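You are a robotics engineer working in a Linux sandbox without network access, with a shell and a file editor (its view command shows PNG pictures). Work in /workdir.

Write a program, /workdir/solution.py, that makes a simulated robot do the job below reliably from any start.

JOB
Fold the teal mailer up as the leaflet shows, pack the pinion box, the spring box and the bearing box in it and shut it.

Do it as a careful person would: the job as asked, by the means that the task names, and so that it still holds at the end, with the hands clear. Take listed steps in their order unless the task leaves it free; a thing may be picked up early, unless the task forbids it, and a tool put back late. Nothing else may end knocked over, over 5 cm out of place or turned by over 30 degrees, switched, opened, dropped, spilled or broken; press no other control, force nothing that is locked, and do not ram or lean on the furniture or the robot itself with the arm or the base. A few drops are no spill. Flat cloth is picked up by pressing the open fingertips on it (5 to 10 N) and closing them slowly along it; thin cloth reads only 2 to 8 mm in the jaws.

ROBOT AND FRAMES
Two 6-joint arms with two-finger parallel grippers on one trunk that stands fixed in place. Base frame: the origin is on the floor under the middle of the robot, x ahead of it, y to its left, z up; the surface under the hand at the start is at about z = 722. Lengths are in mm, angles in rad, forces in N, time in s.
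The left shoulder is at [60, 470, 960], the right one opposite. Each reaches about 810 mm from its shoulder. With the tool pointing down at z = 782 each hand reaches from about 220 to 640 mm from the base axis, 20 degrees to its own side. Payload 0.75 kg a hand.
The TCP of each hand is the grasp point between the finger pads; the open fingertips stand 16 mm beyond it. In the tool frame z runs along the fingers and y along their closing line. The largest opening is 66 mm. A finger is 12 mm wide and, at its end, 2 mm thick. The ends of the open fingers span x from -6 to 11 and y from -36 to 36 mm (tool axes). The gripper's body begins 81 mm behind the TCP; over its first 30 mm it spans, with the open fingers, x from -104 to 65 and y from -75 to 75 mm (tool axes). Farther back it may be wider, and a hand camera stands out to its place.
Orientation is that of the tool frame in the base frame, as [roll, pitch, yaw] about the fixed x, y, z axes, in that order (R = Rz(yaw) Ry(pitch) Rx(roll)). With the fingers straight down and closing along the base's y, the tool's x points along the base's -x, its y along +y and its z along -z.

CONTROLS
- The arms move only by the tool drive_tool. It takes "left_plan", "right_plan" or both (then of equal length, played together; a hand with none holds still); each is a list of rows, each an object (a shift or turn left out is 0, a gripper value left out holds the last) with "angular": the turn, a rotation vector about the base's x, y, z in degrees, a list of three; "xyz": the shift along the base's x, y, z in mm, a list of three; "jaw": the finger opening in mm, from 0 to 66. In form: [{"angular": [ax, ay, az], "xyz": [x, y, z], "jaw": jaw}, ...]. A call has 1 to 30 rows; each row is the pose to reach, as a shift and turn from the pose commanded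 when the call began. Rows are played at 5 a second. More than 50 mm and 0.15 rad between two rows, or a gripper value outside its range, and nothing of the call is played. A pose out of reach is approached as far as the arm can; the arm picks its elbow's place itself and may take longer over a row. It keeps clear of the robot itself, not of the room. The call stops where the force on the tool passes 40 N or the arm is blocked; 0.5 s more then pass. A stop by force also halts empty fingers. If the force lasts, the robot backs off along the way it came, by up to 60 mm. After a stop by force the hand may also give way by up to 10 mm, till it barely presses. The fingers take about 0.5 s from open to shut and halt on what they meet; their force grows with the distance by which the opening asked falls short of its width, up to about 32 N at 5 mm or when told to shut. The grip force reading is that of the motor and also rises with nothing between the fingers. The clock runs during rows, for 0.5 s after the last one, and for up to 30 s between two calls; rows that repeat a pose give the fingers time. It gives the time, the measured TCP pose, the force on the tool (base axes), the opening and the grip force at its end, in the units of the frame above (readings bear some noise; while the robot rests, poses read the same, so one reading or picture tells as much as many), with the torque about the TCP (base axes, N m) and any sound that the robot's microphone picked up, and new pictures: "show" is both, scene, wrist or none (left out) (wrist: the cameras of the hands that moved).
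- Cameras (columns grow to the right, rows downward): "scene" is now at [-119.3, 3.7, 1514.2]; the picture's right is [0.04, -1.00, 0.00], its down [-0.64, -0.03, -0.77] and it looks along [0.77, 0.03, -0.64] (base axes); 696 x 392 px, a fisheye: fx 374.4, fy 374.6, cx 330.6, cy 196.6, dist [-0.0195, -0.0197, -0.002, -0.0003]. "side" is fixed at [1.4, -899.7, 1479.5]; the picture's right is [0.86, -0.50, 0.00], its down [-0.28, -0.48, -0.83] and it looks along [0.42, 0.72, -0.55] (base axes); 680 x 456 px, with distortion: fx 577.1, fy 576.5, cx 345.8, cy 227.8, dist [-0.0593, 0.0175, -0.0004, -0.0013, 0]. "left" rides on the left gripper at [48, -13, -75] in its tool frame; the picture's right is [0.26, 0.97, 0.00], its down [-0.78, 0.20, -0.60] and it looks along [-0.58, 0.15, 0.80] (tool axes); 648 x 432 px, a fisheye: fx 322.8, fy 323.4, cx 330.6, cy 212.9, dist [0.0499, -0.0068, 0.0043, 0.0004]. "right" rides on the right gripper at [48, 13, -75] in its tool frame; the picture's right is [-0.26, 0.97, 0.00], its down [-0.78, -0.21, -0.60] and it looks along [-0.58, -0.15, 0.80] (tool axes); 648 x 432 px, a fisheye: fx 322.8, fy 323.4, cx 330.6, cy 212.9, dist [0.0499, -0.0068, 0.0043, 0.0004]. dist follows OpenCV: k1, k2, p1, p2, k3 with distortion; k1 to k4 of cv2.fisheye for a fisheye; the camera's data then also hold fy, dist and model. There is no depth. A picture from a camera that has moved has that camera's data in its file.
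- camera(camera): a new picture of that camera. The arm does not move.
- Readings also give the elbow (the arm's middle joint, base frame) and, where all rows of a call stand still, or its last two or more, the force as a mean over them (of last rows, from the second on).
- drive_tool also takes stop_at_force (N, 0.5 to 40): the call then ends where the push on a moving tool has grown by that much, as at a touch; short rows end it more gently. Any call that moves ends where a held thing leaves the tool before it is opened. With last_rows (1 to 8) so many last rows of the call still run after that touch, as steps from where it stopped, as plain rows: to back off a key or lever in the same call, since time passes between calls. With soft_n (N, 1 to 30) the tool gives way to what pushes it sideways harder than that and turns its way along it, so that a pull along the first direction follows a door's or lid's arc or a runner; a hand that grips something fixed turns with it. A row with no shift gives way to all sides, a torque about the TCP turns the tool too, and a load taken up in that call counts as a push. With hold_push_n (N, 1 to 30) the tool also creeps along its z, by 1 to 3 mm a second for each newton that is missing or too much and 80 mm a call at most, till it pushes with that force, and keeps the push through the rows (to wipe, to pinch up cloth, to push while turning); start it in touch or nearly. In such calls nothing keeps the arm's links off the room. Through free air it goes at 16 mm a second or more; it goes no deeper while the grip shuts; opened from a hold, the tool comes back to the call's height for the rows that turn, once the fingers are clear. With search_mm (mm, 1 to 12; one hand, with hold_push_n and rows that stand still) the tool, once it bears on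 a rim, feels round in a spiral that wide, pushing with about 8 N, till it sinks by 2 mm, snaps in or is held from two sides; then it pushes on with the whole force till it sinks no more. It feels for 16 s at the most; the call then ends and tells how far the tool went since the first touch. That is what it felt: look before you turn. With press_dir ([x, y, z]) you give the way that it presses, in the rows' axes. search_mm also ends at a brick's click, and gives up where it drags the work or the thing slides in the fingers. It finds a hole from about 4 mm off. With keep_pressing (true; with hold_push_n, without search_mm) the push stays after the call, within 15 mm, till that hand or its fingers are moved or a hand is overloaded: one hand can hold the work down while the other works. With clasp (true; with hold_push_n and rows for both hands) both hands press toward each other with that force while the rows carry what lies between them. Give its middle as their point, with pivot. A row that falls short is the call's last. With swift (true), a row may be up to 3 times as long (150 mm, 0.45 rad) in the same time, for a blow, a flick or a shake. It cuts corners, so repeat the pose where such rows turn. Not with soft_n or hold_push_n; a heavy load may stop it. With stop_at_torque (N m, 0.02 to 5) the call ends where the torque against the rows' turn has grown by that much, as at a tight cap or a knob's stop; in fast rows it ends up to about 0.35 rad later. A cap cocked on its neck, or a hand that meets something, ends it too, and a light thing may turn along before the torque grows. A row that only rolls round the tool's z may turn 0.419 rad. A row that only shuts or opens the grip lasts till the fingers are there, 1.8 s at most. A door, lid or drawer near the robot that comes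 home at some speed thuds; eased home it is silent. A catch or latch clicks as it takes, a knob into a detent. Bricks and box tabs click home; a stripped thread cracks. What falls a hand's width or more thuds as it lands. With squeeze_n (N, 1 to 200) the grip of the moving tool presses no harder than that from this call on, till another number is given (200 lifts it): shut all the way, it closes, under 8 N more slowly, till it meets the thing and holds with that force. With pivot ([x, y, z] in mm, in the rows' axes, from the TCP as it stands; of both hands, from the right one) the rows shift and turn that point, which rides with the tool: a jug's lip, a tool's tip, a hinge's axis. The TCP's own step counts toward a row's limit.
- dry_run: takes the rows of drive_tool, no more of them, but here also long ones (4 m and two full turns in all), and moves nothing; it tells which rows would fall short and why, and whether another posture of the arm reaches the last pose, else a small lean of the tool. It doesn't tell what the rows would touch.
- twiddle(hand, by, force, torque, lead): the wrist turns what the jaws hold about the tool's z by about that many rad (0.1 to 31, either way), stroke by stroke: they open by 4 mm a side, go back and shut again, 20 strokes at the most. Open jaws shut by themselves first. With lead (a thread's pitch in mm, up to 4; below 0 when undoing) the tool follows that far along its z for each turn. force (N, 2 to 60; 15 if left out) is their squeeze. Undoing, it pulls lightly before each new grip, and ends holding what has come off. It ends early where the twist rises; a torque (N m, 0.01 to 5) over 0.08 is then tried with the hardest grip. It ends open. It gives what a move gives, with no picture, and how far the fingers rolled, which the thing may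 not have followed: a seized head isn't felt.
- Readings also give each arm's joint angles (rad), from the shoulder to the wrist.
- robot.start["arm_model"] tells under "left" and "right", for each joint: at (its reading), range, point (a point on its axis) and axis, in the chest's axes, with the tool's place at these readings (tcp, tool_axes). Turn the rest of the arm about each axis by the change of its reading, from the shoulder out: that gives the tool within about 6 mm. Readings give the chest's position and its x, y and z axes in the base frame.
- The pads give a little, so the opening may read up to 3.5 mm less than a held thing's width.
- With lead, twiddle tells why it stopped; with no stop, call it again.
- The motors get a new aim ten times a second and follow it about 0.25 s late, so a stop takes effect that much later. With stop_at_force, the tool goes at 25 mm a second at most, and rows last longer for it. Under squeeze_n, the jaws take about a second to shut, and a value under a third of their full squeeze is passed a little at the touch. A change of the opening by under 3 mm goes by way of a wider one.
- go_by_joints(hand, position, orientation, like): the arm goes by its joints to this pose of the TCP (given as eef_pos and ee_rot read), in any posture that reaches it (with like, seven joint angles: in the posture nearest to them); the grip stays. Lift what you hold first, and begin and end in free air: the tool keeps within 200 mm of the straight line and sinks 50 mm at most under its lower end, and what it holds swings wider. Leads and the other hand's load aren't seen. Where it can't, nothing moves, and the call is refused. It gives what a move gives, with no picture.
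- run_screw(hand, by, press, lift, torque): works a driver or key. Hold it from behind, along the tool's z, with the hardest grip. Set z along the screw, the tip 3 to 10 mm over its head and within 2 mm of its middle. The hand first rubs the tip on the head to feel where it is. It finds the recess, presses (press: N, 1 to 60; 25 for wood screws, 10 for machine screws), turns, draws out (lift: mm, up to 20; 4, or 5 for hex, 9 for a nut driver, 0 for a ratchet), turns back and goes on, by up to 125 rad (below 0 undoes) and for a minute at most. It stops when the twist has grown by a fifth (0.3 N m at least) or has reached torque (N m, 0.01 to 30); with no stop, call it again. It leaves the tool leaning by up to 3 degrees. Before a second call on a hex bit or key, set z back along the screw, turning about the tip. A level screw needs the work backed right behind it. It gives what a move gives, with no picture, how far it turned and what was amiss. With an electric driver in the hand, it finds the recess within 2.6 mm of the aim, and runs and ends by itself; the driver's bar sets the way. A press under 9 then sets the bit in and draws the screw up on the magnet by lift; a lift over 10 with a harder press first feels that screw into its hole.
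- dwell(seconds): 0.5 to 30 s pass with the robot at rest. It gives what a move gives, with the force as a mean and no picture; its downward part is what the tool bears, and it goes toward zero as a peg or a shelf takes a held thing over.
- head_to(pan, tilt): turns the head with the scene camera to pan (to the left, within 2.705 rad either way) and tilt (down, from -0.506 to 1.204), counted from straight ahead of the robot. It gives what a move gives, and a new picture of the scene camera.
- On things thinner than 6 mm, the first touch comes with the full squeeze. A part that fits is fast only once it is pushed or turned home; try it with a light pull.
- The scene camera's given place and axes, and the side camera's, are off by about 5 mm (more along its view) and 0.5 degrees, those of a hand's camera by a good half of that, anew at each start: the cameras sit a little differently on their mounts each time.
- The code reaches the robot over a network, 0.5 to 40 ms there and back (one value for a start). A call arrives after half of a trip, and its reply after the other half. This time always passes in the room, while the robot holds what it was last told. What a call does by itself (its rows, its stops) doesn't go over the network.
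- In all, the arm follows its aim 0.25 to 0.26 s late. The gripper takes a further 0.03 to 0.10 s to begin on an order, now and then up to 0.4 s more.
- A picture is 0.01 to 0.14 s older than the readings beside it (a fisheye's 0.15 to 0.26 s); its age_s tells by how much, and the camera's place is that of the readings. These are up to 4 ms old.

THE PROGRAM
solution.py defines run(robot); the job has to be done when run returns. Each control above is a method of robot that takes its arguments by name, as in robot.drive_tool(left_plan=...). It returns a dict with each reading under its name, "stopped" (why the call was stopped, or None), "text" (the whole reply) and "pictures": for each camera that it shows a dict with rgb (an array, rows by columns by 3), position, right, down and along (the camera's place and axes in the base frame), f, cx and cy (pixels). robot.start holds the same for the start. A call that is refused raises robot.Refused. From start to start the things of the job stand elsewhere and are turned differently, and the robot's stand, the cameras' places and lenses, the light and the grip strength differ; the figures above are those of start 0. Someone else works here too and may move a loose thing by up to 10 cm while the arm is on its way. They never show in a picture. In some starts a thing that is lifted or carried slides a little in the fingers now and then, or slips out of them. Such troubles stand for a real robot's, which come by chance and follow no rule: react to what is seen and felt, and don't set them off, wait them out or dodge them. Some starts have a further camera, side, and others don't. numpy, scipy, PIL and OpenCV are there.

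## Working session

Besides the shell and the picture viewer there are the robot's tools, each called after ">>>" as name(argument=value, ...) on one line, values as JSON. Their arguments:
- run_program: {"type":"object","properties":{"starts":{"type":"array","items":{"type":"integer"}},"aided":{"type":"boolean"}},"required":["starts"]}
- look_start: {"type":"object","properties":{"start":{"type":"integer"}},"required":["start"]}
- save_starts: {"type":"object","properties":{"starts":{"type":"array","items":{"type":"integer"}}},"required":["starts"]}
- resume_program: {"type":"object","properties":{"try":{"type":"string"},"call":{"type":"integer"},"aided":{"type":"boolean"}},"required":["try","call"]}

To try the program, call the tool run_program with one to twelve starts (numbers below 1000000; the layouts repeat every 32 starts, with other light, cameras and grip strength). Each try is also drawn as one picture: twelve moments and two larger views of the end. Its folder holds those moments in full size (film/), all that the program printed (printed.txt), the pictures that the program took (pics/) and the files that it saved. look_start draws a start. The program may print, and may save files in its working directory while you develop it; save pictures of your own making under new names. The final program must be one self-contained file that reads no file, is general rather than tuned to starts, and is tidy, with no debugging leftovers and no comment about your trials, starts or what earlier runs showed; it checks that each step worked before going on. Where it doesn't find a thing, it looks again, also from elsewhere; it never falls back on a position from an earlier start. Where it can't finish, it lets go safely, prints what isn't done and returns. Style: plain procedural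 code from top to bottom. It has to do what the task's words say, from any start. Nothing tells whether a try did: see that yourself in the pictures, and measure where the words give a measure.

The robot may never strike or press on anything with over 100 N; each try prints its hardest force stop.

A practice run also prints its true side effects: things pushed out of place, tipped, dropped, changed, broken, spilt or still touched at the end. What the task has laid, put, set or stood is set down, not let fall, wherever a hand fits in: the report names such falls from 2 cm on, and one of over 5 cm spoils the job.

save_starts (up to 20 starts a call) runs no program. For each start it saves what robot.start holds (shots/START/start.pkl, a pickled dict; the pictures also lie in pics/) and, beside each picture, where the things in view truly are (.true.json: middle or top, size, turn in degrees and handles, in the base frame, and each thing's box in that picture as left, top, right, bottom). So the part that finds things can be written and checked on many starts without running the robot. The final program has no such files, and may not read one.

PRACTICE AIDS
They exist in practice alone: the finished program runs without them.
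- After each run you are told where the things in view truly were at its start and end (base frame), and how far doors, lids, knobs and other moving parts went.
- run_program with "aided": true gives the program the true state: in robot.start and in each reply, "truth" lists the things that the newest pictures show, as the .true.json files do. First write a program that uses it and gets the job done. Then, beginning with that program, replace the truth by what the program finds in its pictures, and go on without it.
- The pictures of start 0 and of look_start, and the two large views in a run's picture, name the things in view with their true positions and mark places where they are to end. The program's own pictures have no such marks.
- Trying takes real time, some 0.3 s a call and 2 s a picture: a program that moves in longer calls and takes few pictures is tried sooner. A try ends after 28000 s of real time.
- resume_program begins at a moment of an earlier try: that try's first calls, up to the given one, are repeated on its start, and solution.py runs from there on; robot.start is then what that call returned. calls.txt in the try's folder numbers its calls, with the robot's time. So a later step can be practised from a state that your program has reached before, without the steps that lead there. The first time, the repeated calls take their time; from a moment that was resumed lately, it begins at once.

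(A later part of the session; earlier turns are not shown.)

```bash
cd /workdir; cat dev/core.py dev/model.py
```

```text
import numpy as np
from scipy.spatial.transform import Rotation

# ---------------------------------------------------------------- arm model
HANDS = ("left", "right")
SHOULDER = {"left": np.array([60.0, 470, 960]), "right": np.array([60.0, -470, 960])}
SIGNS = {"left": np.array([-1.0, 1, 1, -1, 1, -1]), "right": np.ones(6)}
LOW = np.array([-3.05, -1.81, 0.04, -3.05, -1.83, -3.05])
HIGH = np.array([3.05, 1.22, 3.10, 3.05, 2.19, 3.05])
FLANGE = np.array([[0.0, 0, 1], [0, 1, 0], [-1, 0, 0]])
DOWN = np.diag([-1.0, 1, -1])
LAG = np.array([4.5, 12.5, 7.0, 2.5, 2.5, 6.0]) * 1e-3      # rad that friction holds a joint back
GIVE = np.array([5.0, 4.3, 4.0, 15.0, 5.0, 50.0]) * 1e-6    # rad per N mm
rad = np.radians
ARM = {}


def rot_x(a):
    c, s = np.cos(a), np.sin(a)
    return np.array([[1, 0, 0], [0, c, -s], [0, s, c]])


def rot_y(a):
    c, s = np.cos(a), np.sin(a)
    return np.array([[c, 0, s], [0, 1, 0], [-s, 0, c]])


def rot_z(a):
    c, s = np.cos(a), np.sin(a)
    return np.array([[c, -s, 0], [s, c, 0], [0, 0, 1]])


def rotvec(R):
    return Rotation.from_matrix(R).as_rotvec()


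def rotmat(w):
    return Rotation.from_rotvec(w).as_matrix()


def orient(heading, tilt, spin=0):
    """Tool axes: fingers tilted from the vertical toward a heading, then spun about themselves (degrees)."""
    return rot_z(rad(heading)) @ rot_y(-rad(tilt)) @ DOWN @ rot_z(rad(spin))


def chain(hand, q):
    """TCP, tool axes, joint axes and points on these axes."""
    q = q * SIGNS[hand]
    R1 = rot_z(q[0])
    R2 = R1 @ rot_y(q[1])
    elbow = SHOULDER[hand] + R2 @ [60, 0, 300]
    R3 = R2 @ rot_y(q[2] - np.pi / 2)
    wrist = elbow + 300 * R3[:, 0]
    R4 = R3 @ rot_x(q[3])
    R5 = R4 @ rot_y(q[4])
    axes = np.array([R1[:, 2], R1[:, 1], R1[:, 1], R3[:, 0], R4[:, 1], R5[:, 0]]) * SIGNS[hand][:, None]
    points = np.array([SHOULDER[hand], SHOULDER[hand], elbow, wrist, wrist, wrist])
    return wrist + 199.7 * R5[:, 0], R5 @ rot_x(q[5]) @ FLANGE, axes, points


def solve(hand, P, R, like=None):
    """Joint angles for a pose (the wrist posture nearest to like), or None beyond the arm's length."""
    w = P - 199.7 * R[:, 2] - SHOULDER[hand]
    flat, dist, upper = np.hypot(w[0], w[1]), np.linalg.norm(w), np.hypot(60, 300)
    if dist > upper + 299.5:
        return None
    lean = np.arctan2(flat, w[2]) - np.arccos((upper ** 2 + dist ** 2 - 300 ** 2) / (2 * upper * dist))
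    bend = np.pi - np.arccos((upper ** 2 + 300 ** 2 - dist ** 2) / (600 * upper))
    q1, q2, q3 = np.arctan2(w[1], w[0]), lean - np.arctan2(60, 300), bend + np.arctan2(60, 300)
    M = (rot_z(q1) @ rot_y(q2 + q3 - np.pi / 2)).T @ R @ FLANGE.T
    q4, q5, q6 = np.arctan2(M[1, 0], -M[2, 0]), np.arccos(np.clip(M[0, 0], -1, 1)), np.arctan2(M[0, 1], M[0, 2])
    both = [np.array([q1, q2, q3, q4, q5, q6]) * SIGNS[hand],
            np.array([q1, q2, q3, q4 - np.copysign(np.pi, q4), -q5, q6 - np.copysign(np.pi, q6)]) * SIGNS[hand]]
    if like is None:
        return both[0] if abs(q4) < 2.6 else both[1]
    return min(both, key=lambda q: np.abs(q - like).sum())


def sag(hand, q):
    """How far each joint hangs off its command under the arm's weight."""
    P, R, axes, points = chain(hand, q)
    load = lambda at: np.cross(at - points, [0, 0, -1e-6]).__mul__(axes).sum(1)
    return (load(points[2]) * [0, 49, 0, 0, 0, 0] + load(points[3]) * [0, -17, 45, 0, 0, 0]
            + load(P) * [0, 35, -4, 51, 17, 0] + (load(P - 100 * R[:, 0]) - load(P)) * [0, 0, 0, -22, -18, 39])


# ---------------------------------------------------------------- moving
class Trouble(Exception):
    """The job cannot go on as planned."""


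def read_pose(reply, hand):
    return np.array(reply[hand + "_eef_pos"]), Rotation.from_euler("xyz", reply[hand + "_ee_rot"]).as_matrix()


def take_readings(reply):
    for hand, arm in ARM.items():
        joints = np.delete(np.array(reply[hand + "_joint angles"]), 2)
        arm["pose"] = read_pose(reply, hand)
        fine = solve(hand, *arm["pose"], like=joints)
        arm["read"] = fine if fine is not None and np.abs(fine - joints).max() < 0.02 else joints
        arm["force"] = np.array(reply.get(hand + "_mean force", reply[hand + "_ft_force"]))
        arm["width"] = reply[hand + "_gripper_width"]


def begin(robot):
    for hand in HANDS:
        ARM[hand] = dict(offset=np.zeros(6), mount=np.zeros(6), sense=np.zeros(6), bias=np.zeros(6),
                         push=np.zeros(3), jaw=66.0)
    take_readings(robot.start)
    for hand, arm in ARM.items():
        arm["goal"] = arm["read"].copy()
        arm["command"] = (chain(hand, arm["read"] - sag(hand, arm["read"]))[0], DOWN)


def hand_pose(hand, key="read"):
    """Where the hand truly is (or, with key "goal", where it was last sent)."""
    return chain(hand, ARM[hand][key] + ARM[hand]["offset"])[:2]


def joints_for(hand, P, R, like=None):
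    q = solve(hand, P, R, like)
    if q is None or (q - ARM[hand]["offset"] < LOW + 0.03).any() or (q - ARM[hand]["offset"] > HIGH - 0.03).any():
        raise Trouble("the %s hand cannot reach %s" % (hand, np.round(P)))
    return q - ARM[hand]["offset"]


def stations(hand, way, step):
    """Cuts a way of (TCP, axes, jaw, push, free) into rows of (joints, jaw, push); free legs go by the joints."""
    arm = ARM[hand]
    q, jaw, push, rows = arm["goal"], arm["jaw"], arm["push"], []
    for P1, R1, jaw1, push1, free in way:
        P0, R0 = chain(hand, q + arm["offset"])[:2]
        q0, jaw0, push0 = q, jaw, push
        P1, R1 = P0 if P1 is None else P1, R0 if R1 is None else R1
        jaw, push = jaw if jaw1 is None else jaw1, np.zeros(3) if push1 is None else np.array(push1, float)
        turn = rotvec(R1 @ R0.T)
        count = max(np.linalg.norm(P1 - P0) / step, np.linalg.norm(turn) / min(0.11, step / 100), 1)
        if free:
            q1 = joints_for(hand, P1, R1)
            count = max(count, np.abs(q1 - q0).max() / 0.12)
        count = int(np.ceil(count - 1e-6))
        for t in np.arange(1, count + 1) / count:
            q = q0 + (q1 - q0) * t if free else joints_for(hand, P0 + (P1 - P0) * t, rotmat(turn * t) @ R0, q)
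            rows.append((q, jaw0 + (jaw - jaw0) * t, push0 + (push - push0) * t))
    return rows


def aims(hand, rows):
    """Commanded poses that make the soft arm pass through these rows, no step larger than is allowed."""
    arm = ARM[hand]
    last, sense, pose, out = arm["goal"], arm["sense"], arm["command"], []
    for q, jaw, push in rows:
        sense = np.clip(sense + (q - last) / 0.002, -1, 1)
        P, R, axes, points = chain(hand, q)
        torque = np.cross(axes, P + 16 * R[:, 2] - points) @ push
        P, R = chain(hand, q - sag(hand, q) + LAG * sense + GIVE * torque)[:2]
        P, R = P + arm["bias"][:3], rotmat(arm["bias"][3:]) @ R
        turn = rotvec(R @ pose[1].T)
        count = int(max(np.linalg.norm(P - pose[0]) / 48, np.linalg.norm(turn) / 0.145)) + 1
        for t in np.arange(1, count + 1) / count:
            out.append(dict(command=(pose[0] + (P - pose[0]) * t, rotmat(turn * t) @ pose[1]),
                            goal=last + (q - last) * t, sense=sense, jaw=jaw, push=push))
        last, pose = q, (P, R)
    return out


def play(robot, rows, show="none", **options):
    """Plays rows of both hands together. A stopped call makes the measured pose the new starting point."""
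    for hand, arm in ARM.items():
        if arm.pop("slack", False) and hand not in rows:
            rows = {**rows, hand: [(arm["goal"], arm["jaw"], arm["push"])]}
    plans = {hand: aims(hand, r) for hand, r in rows.items()}
    total = max(len(p) for p in plans.values())
    for first in range(0, total, 30):
        last, call = min(first + 30, total), {}
        for hand, plan in plans.items():
            P0, R0 = ARM[hand]["command"]
            part = [plan[min(i, len(plan) - 1)] for i in range(first, last)]
            call[hand + "_plan"] = [dict(xyz=(a["command"][0] - P0).tolist(), jaw=float(a["jaw"]),
                                         angular=np.degrees(rotvec(a["command"][1] @ R0.T)).tolist()) for a in part]
            ARM[hand].update(part[-1])
        reply = robot.drive_tool(show=show if last == total else "none", **call, **options)
        take_readings(reply)
        if reply["stopped"] or "out of reach" in reply["text"]:
            for hand, arm in ARM.items():
                held = chain(hand, arm["read"] - sag(hand, arm["read"]))[:2]
                if hand in plans:
                    arm.update(command=held, goal=arm["read"], sense=np.zeros(6), push=np.zeros(3), bias=np.zeros(6))
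                elif reply["stopped"]:
                    arm.update(command=held, bias=np.zeros(6), slack=True)
            if "left the tool" in str(reply["stopped"]):
                done = first + int(reply["stopped"].split("row ")[1].split()[0])
                rest = {hand: [(a["goal"], a["jaw"], a["push"]) for a in plan[min(done, len(plan) - 1):]]
                        for hand, plan in plans.items()}
                return play(robot, rest, show, **options)
            raise Trouble(reply["stopped"] or [l for l in reply["text"].split("\n") if "out of reach" in l][0])
    return reply


def move(robot, step=20, left=None, right=None, **options):
    ways = {hand: way for hand, way in zip(HANDS, (left, right)) if way}
    return play(robot, {hand: stations(hand, way, step) for hand, way in ways.items()}, **options)


def trim(robot, hands, tolerance=1.2, rounds=3):
    """In free air: corrects what is left between the goal and the readings."""
    for _ in range(rounds):
        rows = {}
        for hand in hands:
            arm = ARM[hand]
            (P0, R0), (P1, R1) = arm["pose"], chain(hand, arm["goal"])[:2]
            miss = np.r_[P1 - P0, rotvec(R1 @ R0.T)]
            if np.linalg.norm(miss * [1, 1, 1, 30, 30, 30]) > tolerance:
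                limit = np.array([30, 30, 30, 0.1, 0.1, 0.1])
                arm["bias"] = np.clip(arm["bias"] + miss, -limit, limit)
                joints = arm["goal"] - arm["read"]
                arm["sense"] = np.clip(arm["sense"] + joints / 0.002 * (np.abs(joints) > 0.002), -1, 1)
                rows[hand] = [(arm["goal"], arm["jaw"], arm["push"])]
        if not rows:
            break
        play(robot, rows)
from core import *

# ---------------------------------------------------------------- the mailer
# Its frame: x toward the lid, y to the left of that, the origin on the table under the middle of the base.
X, Y, Z = np.eye(3)
HINGES = {"front": ("base", -X, 51.5), "back": ("base", X, 51.5), "lid": ("back", X, 112.5), "tuck": ("lid", X, 212)}
SIDES = {"left": 1, "right": -1}
for side, out in (("left", Y), ("right", -Y)):
    HINGES.update({side + " front ear": ("front", out, 79.5), side + " back ear": ("back", out, 79.5),
                   side + " wing": ("lid", out, 72.5), side + " outer": ("base", out, 83.3),
                   side + " top": (side + " outer", out, 144.5), side + " inner": (side + " top", out, 151.5)})


def panel_frame(name, angles):
    """Turn and shift that take a panel from the flat blank to its folded place."""
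    if name == "base":
        return np.eye(3), np.zeros(3)
    parent, out, distance = HINGES[name]
    R0, t0 = panel_frame(parent, angles)
    R, at = rotmat(np.cross(out, Z) * rad(angles.get(name, 0))), out * distance + 1.5 * Z
    return R0 @ R, t0 + R0 @ (at - R @ at)


def axes_from(along, closing):
    return np.column_stack([np.cross(closing, along), closing, along])
```

```bash
cd /workdir; cat dev/job.py
```

```text
from model import *

BOX = {}


def frame_point(p):
    return BOX["at"] + BOX["axes"] @ np.array(p, float)


def tip_to(p, R, jaw=None, push=None, finger=0.0, free=False):
    """A leg that takes a fingertip (finger mm along the closing line) to p, all in the mailer's frame."""
    R = BOX["axes"] @ R
    return (frame_point(p) - R @ [2, finger, 16], R, jaw, None if push is None else BOX["axes"] @ push, free)


def heading_of(v):
    return np.degrees(np.arctan2(v[1], v[0]))


def clamp_lift(robot, name, across, length, flip=1, top=38, force=18, squeeze=10, low=2.4, gap=2.5):
    """One finger presses at the hinge, the other on the flap's edge; rolling the hand tips the flap up."""
    _, out, distance = HINGES[name]
    hinge, span = out * distance + np.array(across, float) + 3 * Z, min(66, length + 10)
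    inside, level, press = span - length - gap, np.degrees(low / span), -force * Z

    def leg(lift, tilt, jaw, width, push=None, free=False):
        return tip_to(hinge - out * inside + lift * Z, orient(heading_of(-out), tilt, 90 * flip),
                      jaw, push, flip * width / 2, free)

    move(robot, step=40, left=[leg(70, level, span, span, None, True), leg(6, level, span, span)])
    trim(robot, ["left"])
    move(robot, step=4, left=[leg(0, level, span, span), leg(0, level, span, span, press)])
    move(robot, step=4, left=[leg(0, level, span - 14, span - gap, press)] * 2, squeeze_n=squeeze)
    width = ARM["left"]["width"]
    try:
        move(robot, step=12, left=[leg(0, -t, span - 14, width, press) for t in np.linspace(0, top, 5)[1:]])
        say(robot, 'rolled', 'left')
    except Trouble as e:
        print("clamp", e)
    move(robot, step=15, left=[leg(0.5, -top, span - 14, width), leg(2, -top, span, width), leg(15, -top, span, width), leg(60, 0, span, width)], squeeze_n=200)


def carry(robot, grip, goal, yaw):
    """Slides the gripped mailer over the table; grip is the leg's arguments in the mailer's frame."""
    start, yaw0, way = BOX["at"], BOX["yaw"], []
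    for t in np.arange(1, 13) / 12:
        set_frame(start + (np.array([*goal, start[2]]) - start) * t, yaw0 + (yaw - yaw0) * t)
        way.append(tip_to(*grip))
    move(robot, step=14, left=way)


def set_frame(at, yaw):
    BOX.update(at=np.array(at, float), yaw=yaw, axes=rot_z(rad(yaw)))


EAR_GRIP, EAR_HAND = np.array([81.7, 102, 1.8]), orient(180, 2.5, -90)


def take_ear(robot):
    R, p = EAR_HAND, EAR_GRIP
    move(robot, step=40, left=[tip_to(p + 40 * Z, R, 66, free=True), tip_to(p + 7 * Z, R)])
    trim(robot, ["left"])
    move(robot, step=4, left=[tip_to(p, R, 66, -2 * Z), tip_to(p, R, 46, -2 * Z), tip_to(p, R, 46, -2 * Z)], squeeze_n=20)
    say(robot, 'ear held', 'left')


def drag_by_ear(robot, goal, yaw):
    R, p = EAR_HAND, EAR_GRIP
    take_ear(robot)
    carry(robot, (p + 4 * Z, R), goal, yaw)
    say(robot, 'carried', 'left')
    move(robot, step=20, left=[tip_to(p + 2 * Z, R), tip_to(p + 2 * Z, R, 66), tip_to(p + 2 * Z, R, 66), tip_to(p + 40 * Z, R)])


def lift_by_ear(robot, top=50):
    def leg(angle, lift=1, jaw=None):
        turn, shift = panel_frame("back", {"back": angle})
        return tip_to(turn @ (EAR_GRIP + lift * Z) + shift, turn @ EAR_HAND, jaw)

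    take_ear(robot)
    move(robot, step=10, left=[leg(a) for a in np.linspace(0, top, 6)])
    say(robot, 'lifted', 'left')
    move(robot, step=12, left=[leg(top * 0.7), leg(top * 0.45), leg(top * 0.45, 2, 66), leg(top * 0.45, 2, 66), leg(top * 0.45, 70)], squeeze_n=200)
    say(robot, 'let go', 'left')


def hold(robot, p, heading=70, tilt=45, spin=90, force=18):
    """The right hand presses the mailer on the table with its shut fingertips."""
    R, p = orient(heading, tilt, spin), np.array([*p, 4.0])
    move(robot, step=40, right=[tip_to(p + 70 * Z - 30 * R[:, 2], R, 0, free=True), tip_to(p + 8 * Z, R)])
    move(robot, step=5, right=[tip_to(p, R), tip_to(p, R, push=-force * Z)])
    BOX["hold"] = p, R, "right"


def unhold(robot, away=60):
    p, R, hand = (*BOX["hold"], "right")[:3]
    move(robot, step=20, **{hand: [tip_to(p + 6 * Z, R), tip_to(p + 15 * Z - away * R[:, 2], R)]})


def on_arc(name, across, radius, angle, off=1.5):
    """A point on the outer face of a panel that is hinged to the base."""
    _, out, distance = HINGES[name]
    c, s = np.cos(rad(angle)), np.sin(rad(angle))
    return out * (distance + radius * c + off * s) + np.array(across, float) + Z * (1.5 + radius * s - off * c)


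def tip_now(hand, finger=0.0):
    P, R = hand_pose(hand)
    return BOX["axes"].T @ (P + R @ [2, finger, 16] - BOX["at"])


def crease(robot, wall, leg, finger=0.0, radius=50, enough=157):
    """Presses an overfolded wall ever harder, till it is bent so far that it will stay upright."""
    out, angle = HINGES[wall][1], 140
    for force in (10, 16, 21, 25, 28, 30, 30, 32, 32, 32, 32, 32):
        normal = out * np.sin(rad(angle + 5)) - Z * np.cos(rad(angle + 5))
        move(robot, step=5, left=[leg(angle, -force * (normal + Z) / np.linalg.norm(normal + Z))] * 6)
        p = tip_now("left", finger)
        angle = max(angle, np.degrees(np.arctan2(p[2] - 1.5, p @ out - 51.5)) + 3)
        say(robot, 'crease %d %.0f' % (force, angle), 'left')
        if angle >= enough:
            break
    return angle


def front_leg(angle, push=None, back=0.0, lift=0.0, free=False):
    """The near finger's pad at the front wall's upper edge; past the upright, its tip on the wall."""
    jaw, tilt = np.interp(angle, [60, 140], [66, 26]), np.interp(angle, [15, 90, 140], [3, 20, 33])
    p = on_arc("front", 24 * Y, 61, angle)
    if angle < 70:
        p = p + (rot_y(-rad(tilt)) @ Z) * -min(14, p[2] - 2.5)
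    else:
        p = on_arc("front", 24 * Y, 49, angle)
    return tip_to(p - back * X + lift * Z, orient(0, tilt, 90), jaw, push, -jaw / 2, free)


def front_wall(robot):
    leg = front_leg
    move(robot, step=40, left=[leg(10, None, 4, 50, True), leg(10, None, 4, 4)])
    move(robot, step=8, left=[leg(10, None, 4)] + [leg(a) for a in (12, 17, 24, 32, 45, 60, 75, 95)])
    say(robot, 'up', 'left')
    move(robot, step=12, left=[leg(a) for a in (120, 140)])
    angle = crease(robot, "front", leg, -13)
    move(robot, step=12, left=[leg(a) for a in (angle, 140, 120, 95, 75)] + [leg(75, None, 5, 70)])
    say(robot, 'back', 'left')


def back_leg(radius, angle, y=42, push=None, free=False):
    tilt = np.interp(angle, [10, 40, 120, 140], [45, 55, 55, 45])
    return tip_to(on_arc("back", y * Y, radius, angle), orient(-105, tilt, -90), 0, push, 0, free)


def back_wall(robot):
    leg = back_leg
    move(robot, step=40, left=[leg(190, 35, 105, free=True), leg(190, 7, 100), leg(182, 6, 55)])
    move(robot, step=22, left=[leg(r, a) for r, a in ((178, 20), (175, 35), (172, 50), (170, 65), (168, 80), (165, 100), (150, 118))])
    say(robot, 'up', 'left')
    move(robot, step=15, left=[leg(r, a, y) for r, a, y in ((110, 128, 36), (75, 132, 30), (50, 134, 25), (50, 140, 25))])
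    say(robot, 'over', 'left')
    angle = crease(robot, "back", lambda angle, push: leg(50, angle, 25, push))
    move(robot, step=15, left=[leg(50, angle, 25), leg(50, 132, 25), leg(100, 125, 36), leg(150, 112), leg(165, 95), leg(168, 75), leg(200, 65, 110)])
    say(robot, 'back', 'left')


def on_panel(name, p):
    turn, shift = panel_frame(name, BOX["angles"])
    return turn @ np.array(p, float) + shift


def drag_by_tuck(robot, goal, yaw):
    R, p = orient(0, 0, 90), on_panel("tuck", [246, 35, 1.5])
    move(robot, step=40, left=[tip_to(p + [0, 100, 45], R, 66, free=True), tip_to(p + 45 * Z, R), tip_to(p, R)])
    move(robot, left=[tip_to(p, R, 0)] * 2)
    say(robot, 'tuck held', 'left')
    carry(robot, (p + 4 * Z, R), goal, yaw)
    move(robot, step=20, left=[tip_to(p, R), tip_to(p, R, 50), tip_to(p, R, 66), tip_to(p + 45 * Z, R)])


def say(*a): pass


SIDES = {"left": 1, "right": -1}


def ear_pose(side, wall, angle, height=18):
    """The shut tip on an ear's outer face, the hand camera on that wall's side."""
    s, e = SIDES[side], 1 if wall == "back" else -1
    ear = "%s %s ear" % (side, wall)
    turn, shift = panel_frame(ear, {wall: 88, ear: max(angle, 0)})
    p = turn @ [e * (51.5 + height), s * (79.5 + 34), -3] + shift + min(angle, 0) * np.array([-e, s * 0.15, 0])
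    heading = np.interp(angle, [10, 120], [-102, -62] if wall == "back" else [-85, -95])
    return p, orient(s * heading, np.interp(angle, [10, 120], [45, 50]), s * e * 90)


def fold_ear(robot, side, wall):
    def leg(angle, away=0, free=False):
        p, R = ear_pose(side, wall, angle)
        return tip_to(p + away * np.array([0, SIDES[side] * 0.6, 0.8]), R, 0, free=free)

    move(robot, step=40, left=[leg(-50, 70, True), leg(-50)])
    trim(robot, ["left"], 2)
    move(robot, step=12, left=[leg(a) for a in range(0, 121, 20)])
    say(robot, 'ear 120', 'left')
    move(robot, step=8, left=[leg(a) for a in (135, 146, 154, 154)])
    say(robot, 'ear over', 'left')
    take_readings(robot.dwell(seconds=12))
    say(robot, 'ear dwelt', 'left')
    move(robot, step=15, left=[leg(a) for a in (130, 105, 80, 55)] + [leg(55, 90)])
    say(robot, 'ear done', 'left')


FLAP_X, LEAN = -12, 12


def flap_leg(side, y, z, tilt, jaw, finger, push=None, free=False, lean=0, swing=0):
    """The outer (finger 1) or inner (-1) fingertip at y, z in the side flap's cross section."""
    s = SIDES[side]
    return tip_to([FLAP_X, s * y, z], rot_y(-rad(lean)) @ orient((swing - 90) * s, tilt, 90 * s), jaw, push, -s * finger * jaw / 2, free)


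def flap_arc(side, radius, angle, finger, jaw=66, free=False):
    return flap_leg(side, 83.3 + radius * np.cos(rad(angle)), 1.5 + radius * np.sin(rad(angle)), 45, jaw, finger, None, free)


def curl(radius, angle):
    """y, z of a point on the inner wall, bent that far from the upright outer wall."""
    bend = rad(min(angle, 90))
    return (83.3 - 7 * np.sin(bend) - radius * np.sin(rad(angle)) + 2 * np.cos(rad(angle)),
            62.7 + 7 * np.cos(bend) + radius * np.cos(rad(angle)) + 2 * np.sin(rad(angle)))


def raise_flap(robot, side):
    leg = lambda y, z, free=False: flap_leg(side, y, z, 45, 66, 1, None, free, np.interp(z, [30, 90], [0, 15]))
    arc = lambda radius, a: leg(83.3 + radius * np.cos(rad(a)), 1.5 + radius * np.sin(rad(a)))
    move(robot, step=40, left=[leg(235, 60, True), leg(222, 6)])
    move(robot, step=7, left=[leg(216, 2), arc(113, 0.5), arc(112, 10), arc(112, 20)])
    say(robot, 'scooped', 'left')
    move(robot, step=15, left=[arc(112, a) for a in (35, 50, 65, 80)] + [leg(*curl(43, 0))])
    say(robot, 'raised', 'left')
    move(robot, step=12, left=[leg(*curl(43, a)) for a in (25, 50, 75, 100)])
    say(robot, 'curled', 'left')
    move(robot, step=20, left=[leg(*curl(43, a)) for a in (70, 35, 0)] + [arc(112, 70), arc(112, 52), leg(185, 110), leg(185, 160)])
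    say(robot, 'left flap', 'left')


def roll_flap(robot, side):
    leg = lambda y, z, jaw=50, finger=-1, tilt=8, free=False: flap_leg(side, y, z, tilt, jaw, finger, None, free, LEAN, np.interp(y, [100, 185], [0, 25]))
    move(robot, step=40, left=[leg(185, 150, free=True), leg(170, 85)])
    move(robot, step=15, left=[leg(135, 88), leg(110, 100), leg(*curl(41, 0))])
    say(robot, 'upright', 'left')
    move(robot, step=10, left=[leg(*curl(41, a), 58) for a in (25, 50, 70)] + [leg(99, 68, 60, 1), leg(99, 55, 60, 1)])
    say(robot, 'die', 'left')
    move(robot, step=6, left=[leg(87, 48, 48, 1, 5), leg(86, 38, 40, 1, 2), leg(86, 29, 31, 1, 0), leg(86, 17, 31, 1, 0)])
    say(robot, 'down', 'left')
    move(robot, step=3, left=[leg(85.5, 18, j, 1, 0) for j in (25, 19, 13)])
    move(robot, step=3, left=[leg(80, 19, 0, 0, 0)] * 3, squeeze_n=200)
    say(robot, 'pinched', 'left')
    move(robot, step=2, left=[leg(80, 19, 0, 0, 0)] * 3 + [leg(80, 5, 0, 0, 0)], squeeze_n=10)
    say(robot, 'dragged', 'left')
    move(robot, step=8, left=[leg(80, 24, 30, 0, 0)] * 2 + [leg(80, 80, 30, 0, 0), leg(78.5, 72, 0, 0, 0)], squeeze_n=200)
    trim(robot, ["left"])
    move(robot, step=3, left=[flap_leg(side, 78.5, 64, 0, 0, 0, -9 * Z, lean=LEAN)] * 2)
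    say(robot, 'seated', 'left')
    move(robot, step=15, left=[leg(80, 85, 0, 0, 0)])


def turn_round(robot, side, goal, yaw, middle):
    """Takes the mailer by a finished side wall and slides it round."""
    leg = lambda z, jaw, free=False: flap_leg(side, 80, z, 0, jaw, 0, None, free, LEAN)
    above = lambda free: tip_to([FLAP_X, 80 * SIDES[side], 232], orient(-90 * SIDES[side], 0, 90 * SIDES[side]), 40, free=free)
    move(robot, step=30, left=[above(True), leg(150, 40), leg(75, 40)])
    trim(robot, ["left"], 2)
    move(robot, step=20, left=[leg(35, 40), leg(35, 0), leg(35, 0)])
    start, yaw0, way = BOX["at"], BOX["yaw"], []
    for t in np.arange(1, 25) / 24:
        place = [np.interp(t, [0, 0.35, 0.65, 1], v) for v in zip(start, middle, middle, goal)]
        set_frame([*place, start[2]], yaw0 + (yaw - yaw0) * t)
        way.append(leg(37, 0))
    move(robot, step=14, left=way)
    say(robot, 'turned', 'left')
    move(robot, step=20, left=[leg(35, 0), leg(35, 40), leg(35, 40), leg(110, 40), above(False)])


def hold_by_wall(robot, side="left", hand="right", y=60, force=26, tilt=62, x=-20):
    """A hand lays its shut fingers on a finished side wall and presses."""
    s = SIDES[side]
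    R, p = orient(-90 * s, tilt, 90 * s), np.array([x, s * y, 65.0])
    move(robot, step=40, **{hand: [tip_to(p + [0, 30 * s, 50], R, 0, free=True), tip_to(p + 8 * Z, R)]})
    trim(robot, [hand], 2)
    move(robot, step=5, **{hand: [tip_to(p, R), tip_to(p, R, push=-force * Z)]})
    BOX["hold"] = p, R, hand


def square_walls(robot):
    """Nudges the front wall, and the back wall by the tuck, to the upright."""
    R = orient(0, 12, 90)
    leg = lambda x, z, free=False: tip_to([x, 20, z], R, 0, free=free)
    move(robot, step=40, left=[leg(-80, 150, True), leg(-80, 45)])
    move(robot, step=6, left=[leg(-51, 45)])
    say(robot, 'front squared', 'left')
    move(robot, step=30, left=[leg(-75, 45), leg(-75, 180), leg(-40, 250), leg(125, 250), leg(125, 200)])
    move(robot, step=12, left=[leg(25, 200)])
    say(robot, 'back squared', 'left')
    move(robot, step=30, left=[leg(70, 200), leg(70, 250)])
    say(robot, 'off', 'left')


def wing_leg(side, angle, radius=41, away=0.0, free=False, jaw=None, force=0):
    """The front finger's tip on a lid wing's outer face, the other finger behind the lid."""
    s, a = SIDES[side], rad(angle)
    jaw = np.interp(angle, [90, 120, 150], [62, 54, 30]) if jaw is None else jaw
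    along, normal = np.array([-np.sin(a), s * np.cos(a), 0]), np.array([np.cos(a), s * np.sin(a), 0])
    hinge = np.array([51.5 - np.interp(angle, [0, 40, 90, 120], [0, 6, 5, 0]) * (force > 0), s * 72.5, 116])
    return tip_to(hinge + radius * along + 2 * normal + away * np.array([0, s * 0.8, 0.6]), orient(-90 * s, 55, 0),
                  jaw, -force * normal, -s * jaw / 2, free)


def fold_wing(robot, side, hand):
    leg = lambda *a, **k: wing_leg(side, *a, **k)
    move(robot, step=40, **{hand: [leg(-60, 48, 70, True), leg(-60, 48)]})
    trim(robot, [hand], 2)
    for a in (-30, 0, 30, 60, 90, 110, 130, 150):
        move(robot, step=10, **{hand: [leg(a, force=np.interp(a, [-30, 40, 130, 150], [0, 4, 4, 1]))]})
        say(robot, 'wing %d' % a, hand)
    move(robot, step=8, **{hand: [leg(163, 38, jaw=15)] * 3})
    say(robot, 'wing pinched', hand)
    take_readings(robot.dwell(seconds=8))
    move(robot, step=12, **{hand: [leg(a) for a in (150, 120, 90, 65)] + [leg(65, 41, 70)]})
    say(robot, 'wing done', hand)


def pick(robot, at, heading, lean=18):
    """The right hand takes a small box across its width."""
    R = orient(heading, lean, 180)
    leg = lambda z, jaw, free=False: (np.array([*at[:2], z]) - R @ [2, 0, 16], R, jaw, None, free)
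    move(robot, step=40, right=[leg(at[2] + 70, 66, True), leg(at[2] + 22, 66)])
    trim(robot, ["right"])
    move(robot, step=10, right=[leg(at[2] - 3, 66), leg(at[2] - 3, 66), leg(at[2] - 3, 0)], squeeze_n=15)
    say(robot, 'picked', 'right')
    move(robot, step=20, right=[leg(at[2] + 130, 0)])


def place(robot, floor, lean=18):
    R = orient(0, lean, 180)
    leg = lambda x, z, jaw=None, free=False: tip_to([x, 0, z], R, jaw, free=free)
    move(robot, step=25, right=[leg(-60, 125), leg(-5, 95), leg(3, floor + 25)])
    trim(robot, ["right"])
    move(robot, step=5, right=[leg(3, floor + 5)] * 2)
    say(robot, 'set', 'right')
    move(robot, step=20, right=[leg(3, floor + 5, 62)] * 2 + [leg(-5, 95), leg(-90, 135)], squeeze_n=200)


def bend_tuck(robot):
    """Pinches the upright tuck from above and tips it forward."""
    def leg(lid, tuck, reach=12, jaw=0, free=False):
        turn, shift = panel_frame("tuck", {"back": 88, "lid": lid, "tuck": tuck})
        return tip_to(turn @ [212 + reach, TUCK_Y, 1.5] + shift, orient(0, lid + tuck, TUCK_SPIN), jaw, free=free)

    move(robot, step=40, left=[leg(0, 0, 85, 60, True), leg(0, 0, 12, 60)])
    trim(robot, ["left"], 2)
    move(robot, step=20, left=[leg(0, 0)] * 2)
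    say(robot, 'tuck held', 'left')
    move(robot, step=12, left=[leg(-t * 18, t * 100) for t in (0.25, 0.5, 0.75, 1, 1)])
    say(robot, 'tuck bent', 'left')
    move(robot, step=12, left=[leg(0, 72), leg(0, 70, 12, 44), leg(0, 62, 12, 44), leg(0, 60, 75, 44)])
    say(robot, 'tuck free', 'left')


TUCK_Y, TUCK_SPIN = 15, 90


def tuck_leg(lid, tuck, reach, tilt, jaw=66, force=0, free=False):
    """The front finger's tip on the tuck's outer face, the other finger over the lid."""
    turn, shift = panel_frame("tuck", {"back": 91, "lid": lid, "tuck": tuck})
    p = turn @ [212 + reach, TUCK_Y, -0.5] + shift
    toward = np.array([51.5, TUCK_Y, 62.5]) - p
    return tip_to(p, orient(0, tilt, TUCK_SPIN), jaw, force * toward / np.linalg.norm(toward), -np.sign(TUCK_SPIN) * jaw / 2, free)


def lid_leg(lid, reach, tilt=0, jaw=66, force=0, free=False):
    """The rear finger's tip on the lid."""
    turn, shift = panel_frame("lid", {"back": 91, "lid": lid})
    return tip_to(turn @ [112.5 + reach, TUCK_Y, 0] + shift, orient(0, tilt, TUCK_SPIN), jaw, force * turn[:, 2], np.sign(TUCK_SPIN) * jaw / 2, free)


def corner_leg(lid, tuck, reach, span, gap=0.0, force=2):
    """The front finger on the tuck and the rear finger on the lid, with the lid's front edge between them."""
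    angles = {"back": 88, "lid": lid, "tuck": tuck}
    (R1, t1), (R2, t2) = panel_frame("tuck", angles), panel_frame("lid", angles)
    front, rear = R1 @ [212 + reach, TUCK_Y, 0] + t1, R2 @ [112.5 + span, TUCK_Y, -gap] + t2
    line = rear - front
    return tip_to((front + rear) / 2, orient(0, np.degrees(np.arctan2(line[2], line[0])), TUCK_SPIN), np.linalg.norm(line), -force * Z)
```

```bash
cd /workdir; cat dev/see.py
```

```text
from model import *
import cv2

TABLE = 722.0
TIP = np.array([2.0, 0, 16])
BOX = {"angles": {name: 0.0 for name in HINGES}}
HEAD = {"shift": np.zeros(6)}
EAR = [(54.3, 80), (110.3, 80), (109, 103.5), (95, 129), (54.3, 129)]
OUTLINES = {"base": [(-51.5, -83), (51.5, -83), (51.5, 83), (-51.5, 83)],
            "front": [(-112.5, -82), (-51.5, -82), (-51.5, 82), (-112.5, 82), (-112.5, 10), (-108.3, 8.7), (-103, 0), (-108.3, -8.7), (-112.5, -10)],
            "back": [(51.5, -82), (112.5, -82), (112.5, 82), (51.5, 82)],
            "lid": [(112.5, -74), (212, -74), (212, 74), (112.5, 74)],
            "tuck": [(212, -68.5), (246, -68.5), (260.5, -62.5), (266.5, -48), (266.5, 48), (260.5, 62.5), (246, 68.5), (212, 68.5)]}
for side, s in SIDES.items():
    for part, corners in (("back ear", EAR), ("front ear", [(-x, y) for x, y in EAR[::-1]]),
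                          ("wing", [(114.5, 74), (204.5, 74), (187, 125.5), (157, 125.5), (145, 117.5), (130, 104.5), (119, 90), (114.5, 77)]),
                          ("outer", [(-52.8, 83.3), (52.8, 83.3), (52.8, 144.5), (-52.8, 144.5)]),
                          ("top", [(-52.8, 144.5), (52.8, 144.5), (52.8, 151.5), (-52.8, 151.5)]),
                          ("inner", [(-49.3, 151.5), (49.3, 151.5), (46, 211), (-46, 211)])):
        OUTLINES[side + " " + part] = [(x, s * y) for x, y in corners[::s]]
PANELS = list(OUTLINES)


def lineage(name):
    return [name] + (lineage(HINGES[name][0]) if name in HINGES else [])


def chart_blank():
    """A map of the flat blank by panel, and points along the panels' edges."""
    chart, points = np.full((600, 600), 255, np.uint8), []
    for index, name in enumerate(PANELS):
        cv2.fillPoly(chart, [np.int32((np.array(OUTLINES[name]) + 300) * 16)], index, shift=4)
    for index, name in enumerate(PANELS):
        corners = np.array(OUTLINES[name], float)
        for a, b in zip(corners, np.roll(corners, -1, 0)):
            length = np.linalg.norm(b - a)
            out = np.array([b[1] - a[1], a[0] - b[0]]) / length
            for p in (a + (b - a) * t / length for t in np.arange(2.5, length - 2.4, 4)):
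                beyond = chart[tuple(np.int32(np.round(p + 2 * out + 300))[::-1])]
                hinged = beyond < 255 and (lineage(name)[1:2] == [PANELS[beyond]] or lineage(PANELS[beyond])[1:2] == [name])
                if abs(p[0]) > 13 or abs(p[1]) < 200:
                    points.append([*p, *out, index, not hinged])
    return chart, np.array(points)


CHART, EDGES = chart_blank()
CARRIES = {hinge: np.array([hinge in lineage(name) for name in PANELS]) for hinge in HINGES}


def set_frame(at, yaw):
    BOX.update(at=np.array([at[0], at[1], TABLE], float), yaw=float(yaw), axes=rot_z(rad(yaw)))


def placed_panels():
    frames = [panel_frame(name, BOX["angles"]) for name in PANELS]
    return np.array([BOX["axes"] @ R for R, _ in frames]), np.array([BOX["at"] + BOX["axes"] @ t for _, t in frames])


# ---------------------------------------------------------------- pictures
def view_of(name, picture):
    """A picture with its camera's place; a hand's camera is tied to that hand's joints."""
    left, _, right = np.linalg.svd(np.column_stack([picture[k] for k in ("right", "down", "along")]))
    view = dict(picture, name=name, at=np.array(picture["position"], float), axes=left @ right, wobble=np.zeros(6),
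                colour=cv2.GaussianBlur(picture["rgb"].astype(np.float32), (0, 0), 0.8))
    if name in ARM:
        P, R = ARM[name]["pose"]
        view.update(joints=ARM[name]["read"], at=R.T @ (view["at"] - P), axes=R.T @ view["axes"])
    return view


def camera_pose(view):
    at, axes = view["at"], view["axes"]
    if view["name"] in ARM:
        arm = ARM[view["name"]]
        P, R = chain(view["name"], view["joints"] + arm["offset"])[:2]
        turn = R @ rotmat(arm["mount"][3:])
        at, axes = P + R @ TIP + turn @ (at + arm["mount"][:3] - TIP), turn @ axes
    else:
        at, axes = at + HEAD["shift"][:3], rotmat(HEAD["shift"][3:]) @ axes
    return at + view["wobble"][:3], rotmat(view["wobble"][3:]) @ axes


def project(view, points, pose=None):
    at, axes = pose or camera_pose(view)
    p = (points - at) @ axes
    flat = np.hypot(p[..., 0], p[..., 1]) + 1e-9
    angle = np.arctan2(flat, p[..., 2])
    bent = angle * np.polyval([*view["dist"][::-1], 1], np.minimum(angle, 1.4) ** 2) / flat
    return np.stack([view["cx"] + view["f"] * bent * p[..., 0], view["cy"] + view["fy"] * bent * p[..., 1]], -1)


def sample(view, pixels):
    return cv2.remap(view["colour"], pixels.astype(np.float32), None, cv2.INTER_LINEAR)


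def teal_of(colour):
    """Near 0.6 on the mailer, below 0 on wood and on the card's cut edges."""
    return (np.minimum(colour[..., 1], 1.1 * colour[..., 2]) - colour[..., 0]) / (colour.max(-1) + 20)


def is_robot(colour):
    return (colour.max(-1) < 95) & (np.ptp(colour, axis=-1) < 0.25 * colour.max(-1) + 6)


def first_hit(eye, points, turns, shifts):
    """How far along the rays from the eye to the points they first meet the mailer (1 at the point)."""
    origin, ray = np.einsum("pji,pj->pi", turns, eye - shifts), np.einsum("pji,nj->pni", turns, points - eye)
    share = (1.5 - origin[:, 2:]) / np.where(np.abs(ray[..., 2]) < 1e-6, 1e-6, ray[..., 2])
    cell = np.clip(origin[:, None, :2] + share[..., None] * ray[..., :2] + 300.5, 0, 599).astype(int)
    inside = (CHART[cell[..., 1], cell[..., 0]] == np.arange(len(PANELS))[:, None]) & (share > 0)
    return np.where(inside, share, np.inf)


def visible_edges(view, wanted=None):
    """The points where teal should end in this picture: outlines, and cut edges that show their brown core."""
    (eye, axes), (turns, shifts) = camera_pose(view), placed_panels()
    edges = EDGES if wanted is None else EDGES[wanted[EDGES[:, 4].astype(int)]]
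    panel, rows = edges[:, 4].astype(int), np.arange(len(edges))
    R, t = turns[panel], shifts[panel]
    facing = np.einsum("ni,ni->n", R[:, :, 2], eye - t) > 1.5
    points = np.einsum("nij,nj->ni", R, np.c_[edges[:, :2], 3.0 * facing]) + t
    out = np.einsum("nij,nj->ni", R[:, :, :2], edges[:, 2:4])
    distance = np.linalg.norm(eye - points, axis=1)
    toward = (eye - points) / distance[:, None]
    across = np.cross(np.cross(R[:, :, 2], out), toward)
    across *= (np.sign((across * out).sum(1)) / np.maximum(np.linalg.norm(across, axis=1), 1e-6))[:, None]
    hits = first_hit(eye, points - 1.0 * out, turns, shifts)
    hits[panel, rows] = np.inf
    clear = hits.min(0) > 1 - 3 / distance
    outline = np.isinf(first_hit(eye, points + across * (2 + distance / 150)[:, None], turns, shifts).min(0))
    core = (edges[:, 5] > 0) & ((out * toward).sum(1) * 3 * view["f"] / distance > 2)
    broad = (across * out).sum(1) * 40 * view["f"] / distance > 4
    pixels = project(view, points, (eye, axes))
    keep = clear & broad & (outline | core) & (pixels > 4).all(1) & (pixels < np.array(view["rgb"].shape[1::-1]) - 5).all(1)
    points, pixels, across, along = points[keep], pixels[keep], across[keep], np.cross(R[:, :, 2], out)[keep]
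    slopes = np.stack([project(view, points + step, (eye, axes)) - pixels for step in np.eye(3) * 0.1], -1) / 0.1
    tangent = np.einsum("nij,nj->ni", slopes, along)
    normal = tangent[:, ::-1] * [1, -1] / np.linalg.norm(tangent, axis=1)[:, None]
    gain = np.einsum("ni,nij->nj", normal, slopes)
    sign = np.sign((gain * across).sum(1))[:, None]
    return points, panel[keep], pixels, normal * sign, gain * sign


def find_edges(view, pixels, normal, reach):
    """Looks along each normal, reach pixels either way: the offset of the edge, and 1 if found, -1 if not, 0 if hidden."""
    half = int(reach.max() * 2) + 1
    steps = np.arange(-half - 5, half + 6) / 2
    colour = sample(view, pixels[:, None] + normal[:, None] * steps[:, None])
    teal, level = teal_of(colour), colour @ np.float32([-1, 0.5, 0.5])
    hidden, offsets = is_robot(colour), steps[5:-5]
    drop = (level[:, :-4] - level[:, 4:])[:, 3:-3]
    outer = np.minimum(teal[:, 8:-2], teal[:, 10:])
    valid = ((teal[:, :-10] > 0.2) & (outer < np.minimum(0.2, teal[:, :-10] - 0.25)) & ~hidden[:, 10:] & (drop > 8)
             & (np.abs(offsets) <= reach[:, None]) & (drop >= (level[:, :-4] - level[:, 4:])[:, 2:-4]) & (drop > (level[:, :-4] - level[:, 4:])[:, 4:-2]))
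    best = np.where(valid, np.sqrt(np.abs(drop)) * (1 - 0.6 * np.abs(offsets) / reach[:, None]), 0).argmax(1)
    rows = np.arange(len(best))
    a, b, c = [(level[:, :-4] - level[:, 4:])[rows, best + k] for k in (2, 3, 4)]
    offset = offsets[best] + 0.25 * (a - c) / np.minimum(a - 2 * b + c, -1e-3)
    covered = hidden[:, half + 5 - 4] | hidden[:, half + 5 + 5]
    return offset, np.where(valid.any(1), 1, np.where(covered, 0, -1))


def twists_of(view, key):
    """For each number of a parameter, how it moves the mailer as this camera sees it (shift, turn about the origin)."""
    spin = lambda axes, at: np.c_[np.cross(at, axes), axes]
    rigid = lambda axes, at: -np.r_[np.c_[axes, 0 * axes], spin(axes, at)]
    eye = camera_pose(view)[0]
    if key == "place":
        return np.r_[np.eye(6)[:2], spin(Z[None], BOX["at"]) * rad(1)]
    if key in HINGES:
        parent, out, distance = HINGES[key]
        R, t = panel_frame(parent, BOX["angles"])
        return spin((BOX["axes"] @ R @ np.cross(out, Z))[None], BOX["at"] + BOX["axes"] @ (R @ (out * distance + 1.5 * Z) + t)) * rad(1)
    if key == id(view) or key == view["name"] == "scene":
        return rigid(np.eye(3), eye)
    if key in ((view["name"], "offset"), (view["name"], "mount")):
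        P, R, axes, points = chain(view["name"], view["joints"] + ARM[view["name"]]["offset"])
        return rigid(R.T, P + R @ TIP) if key[1] == "mount" else -spin(axes, points)


def adjust(views, key, change):
    if key == "place":
        set_frame(BOX["at"][:2] + change[:2], BOX["yaw"] + change[2])
    elif key in HINGES:
        BOX["angles"][key] += change[0]
    elif key == "scene":
        HEAD["shift"] = HEAD["shift"] + change
    elif isinstance(key, tuple):
        ARM[key[0]][key[1]] = ARM[key[0]][key[1]] + change
    else:
        next(view for view in views if id(view) == key)["wobble"] += change


def fit(views, spreads, reaches=(10, 6, 4, 2.5, 2), wanted=None):
    """Moves the parameters (key: how far each may well be off) till the model's edges lie on those seen.
    Gives for each panel how many of its edge points were found and how many were missed."""
    spreads = {**spreads, **{id(view): [0.6] * 3 + [0.0015] * 3 for view in views}}
    prior = 1 / np.concatenate([np.ravel(s) for s in spreads.values()]) ** 2
    ends, total = np.cumsum([np.size(s) for s in spreads.values()]), np.zeros(len(prior))
    for reach in reaches:
        blocks = []
        for view in views:
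            points, panel, pixels, normal, gain = visible_edges(view, wanted)
            if not len(points):
                continue
            scale = np.linalg.norm(gain, axis=1)
            offset, state = find_edges(view, pixels, normal, np.clip(reach * scale, 1.5, 45))
            lever, columns = np.c_[gain, np.cross(points, gain)], []
            for key, spread in spreads.items():
                twists = twists_of(view, key)
                column = np.zeros((len(points), np.size(spread))) if twists is None else lever @ twists.T
                columns.append(column * CARRIES[key][panel, None] if key in HINGES else column)
            blocks.append((np.hstack(columns), offset, state, np.hypot(0.5, 0.5 * scale), np.hypot(0.6, 0.3 * reach * scale), panel))
        if not blocks:
            return np.zeros((2, len(PANELS)))
        slopes, offset, state, noise, limit, panel = [np.concatenate(part) for part in zip(*blocks)]
        change = np.zeros(len(prior))
        for widen in (3, 2, 1.4, 1, 1, 1):
            weight = (state > 0) / (1 + ((offset - slopes @ change) / (widen * limit)) ** 2) ** 2 / (2 * noise) ** 2
            change = np.linalg.solve((slopes.T * weight) @ slopes + np.diag(prior), (slopes.T * weight) @ offset - prior * total)
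        total += change
        for key, part in zip(spreads, np.split(change, ends[:-1])):
            adjust(views, key, part)
    found = (state > 0) & (np.abs(offset - slopes @ change) < 2.2 * noise)
    return np.array([np.bincount(panel[chosen], minlength=len(PANELS)) for chosen in (found, ~found & (state != 0))])


def from_above(view, height, middle, size, cell):
    """The picture laid on a level plane: columns along x, rows along y."""
    steps = (np.arange(size) - size // 2) * cell
    x, y = np.meshgrid(middle[0] + steps, middle[1] + steps)
    return sample(view, project(view, np.stack([x, y, np.full_like(x, height)], -1)))


def search_mailer(view, yaws, cell=4.0):
    """Slides the model's shadow, as cast from the camera, over the teal in the picture."""
    middle, eye = np.array([420.0, 120.0]), camera_pose(view)[0]
    colour = from_above(view, TABLE, middle, 261, cell)
    votes = np.where(teal_of(colour) > 0.2, 1.0, np.where(is_robot(colour), -0.2, -1.0)).astype(np.float32)
    for _ in range(2):
        at, results = BOX["at"][:2], []
        for yaw in yaws:
            set_frame(at, yaw)
            shadow = np.zeros((171, 171), np.uint8)
            for name, R, t in zip(PANELS, *placed_panels()):
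                ray = np.c_[OUTLINES[name], np.full(len(OUTLINES[name]), 1.5)] @ R.T + t - eye
                corners = eye[:2] + ray[:, :2] * (TABLE - eye[2]) / ray[:, 2:]
                cv2.fillPoly(shadow, [np.int32(((corners - at) / cell + 85) * 16)], 1, shift=4)
            _, score, _, spot = cv2.minMaxLoc(cv2.matchTemplate(votes, shadow.astype(np.float32), cv2.TM_CCORR))
            results.append((score, score / shadow.sum(), yaw, spot))
        _, share, yaw, spot = max(results)
        set_frame(middle + (np.array(spot) + 85 - 130) * cell, yaw)
        yaws = yaw + np.arange(-4, 5, 2)
    return share


def find_fingers(views):
    """How far a hand's camera sits off its given place, from the outline of the open fingertips in its pictures."""
    view, pose = dict(views[0], colour=np.mean([v["colour"].max(-1) for v in views], 0)), (views[0]["at"], views[0]["axes"])
    ends = [(x, s * 33, 16.5, 0, 0, 1) for s in (1, -1) for x in np.linspace(0.3, 6.3, 8)]
    flanks = [(-1.7 - 0.26 * d, s * (33 + 0.06 * d), 16 - d, -1, 0, 0.26) for s in (1, -1) for d in np.linspace(2, 26, 8)]
    points, out = np.split(np.array(ends + flanks), 2, axis=1)
    pixels = project(view, points, pose)
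    normal = (project(view, points + 0.1 * np.cross(out, Y), pose) - pixels)[:, ::-1] * [1, -1]
    normal *= (np.sign(((project(view, points + 0.1 * out, pose) - pixels) * normal).sum(1)) / np.linalg.norm(normal, axis=1))[:, None]
    shift, grid = np.zeros(3), np.mgrid[-7:8, -7:8, -7:8].reshape(3, -1).T
    for step, width in ((1.7, 3), (0.5, 1.5), (0.12, 1.2)):
        trials = shift + grid * step
        pixels = project(view, points - trials[:, None], pose)
        contrast = sample(view, pixels + width * normal) - sample(view, pixels - width * normal)
        shift = trials[np.sqrt(np.maximum(contrast, 0)).mean(1).argmax()]
    return shift


CALIBRATION = {"place": [10, 10, 3], "scene": [5] * 3 + [0.009] * 3}
for hand in HANDS:
    CALIBRATION.update({(hand, "offset"): [0.01] * 3 + [0.02] * 2 + [0.05], (hand, "mount"): [0.3] * 3 + [0.004] * 3})
```

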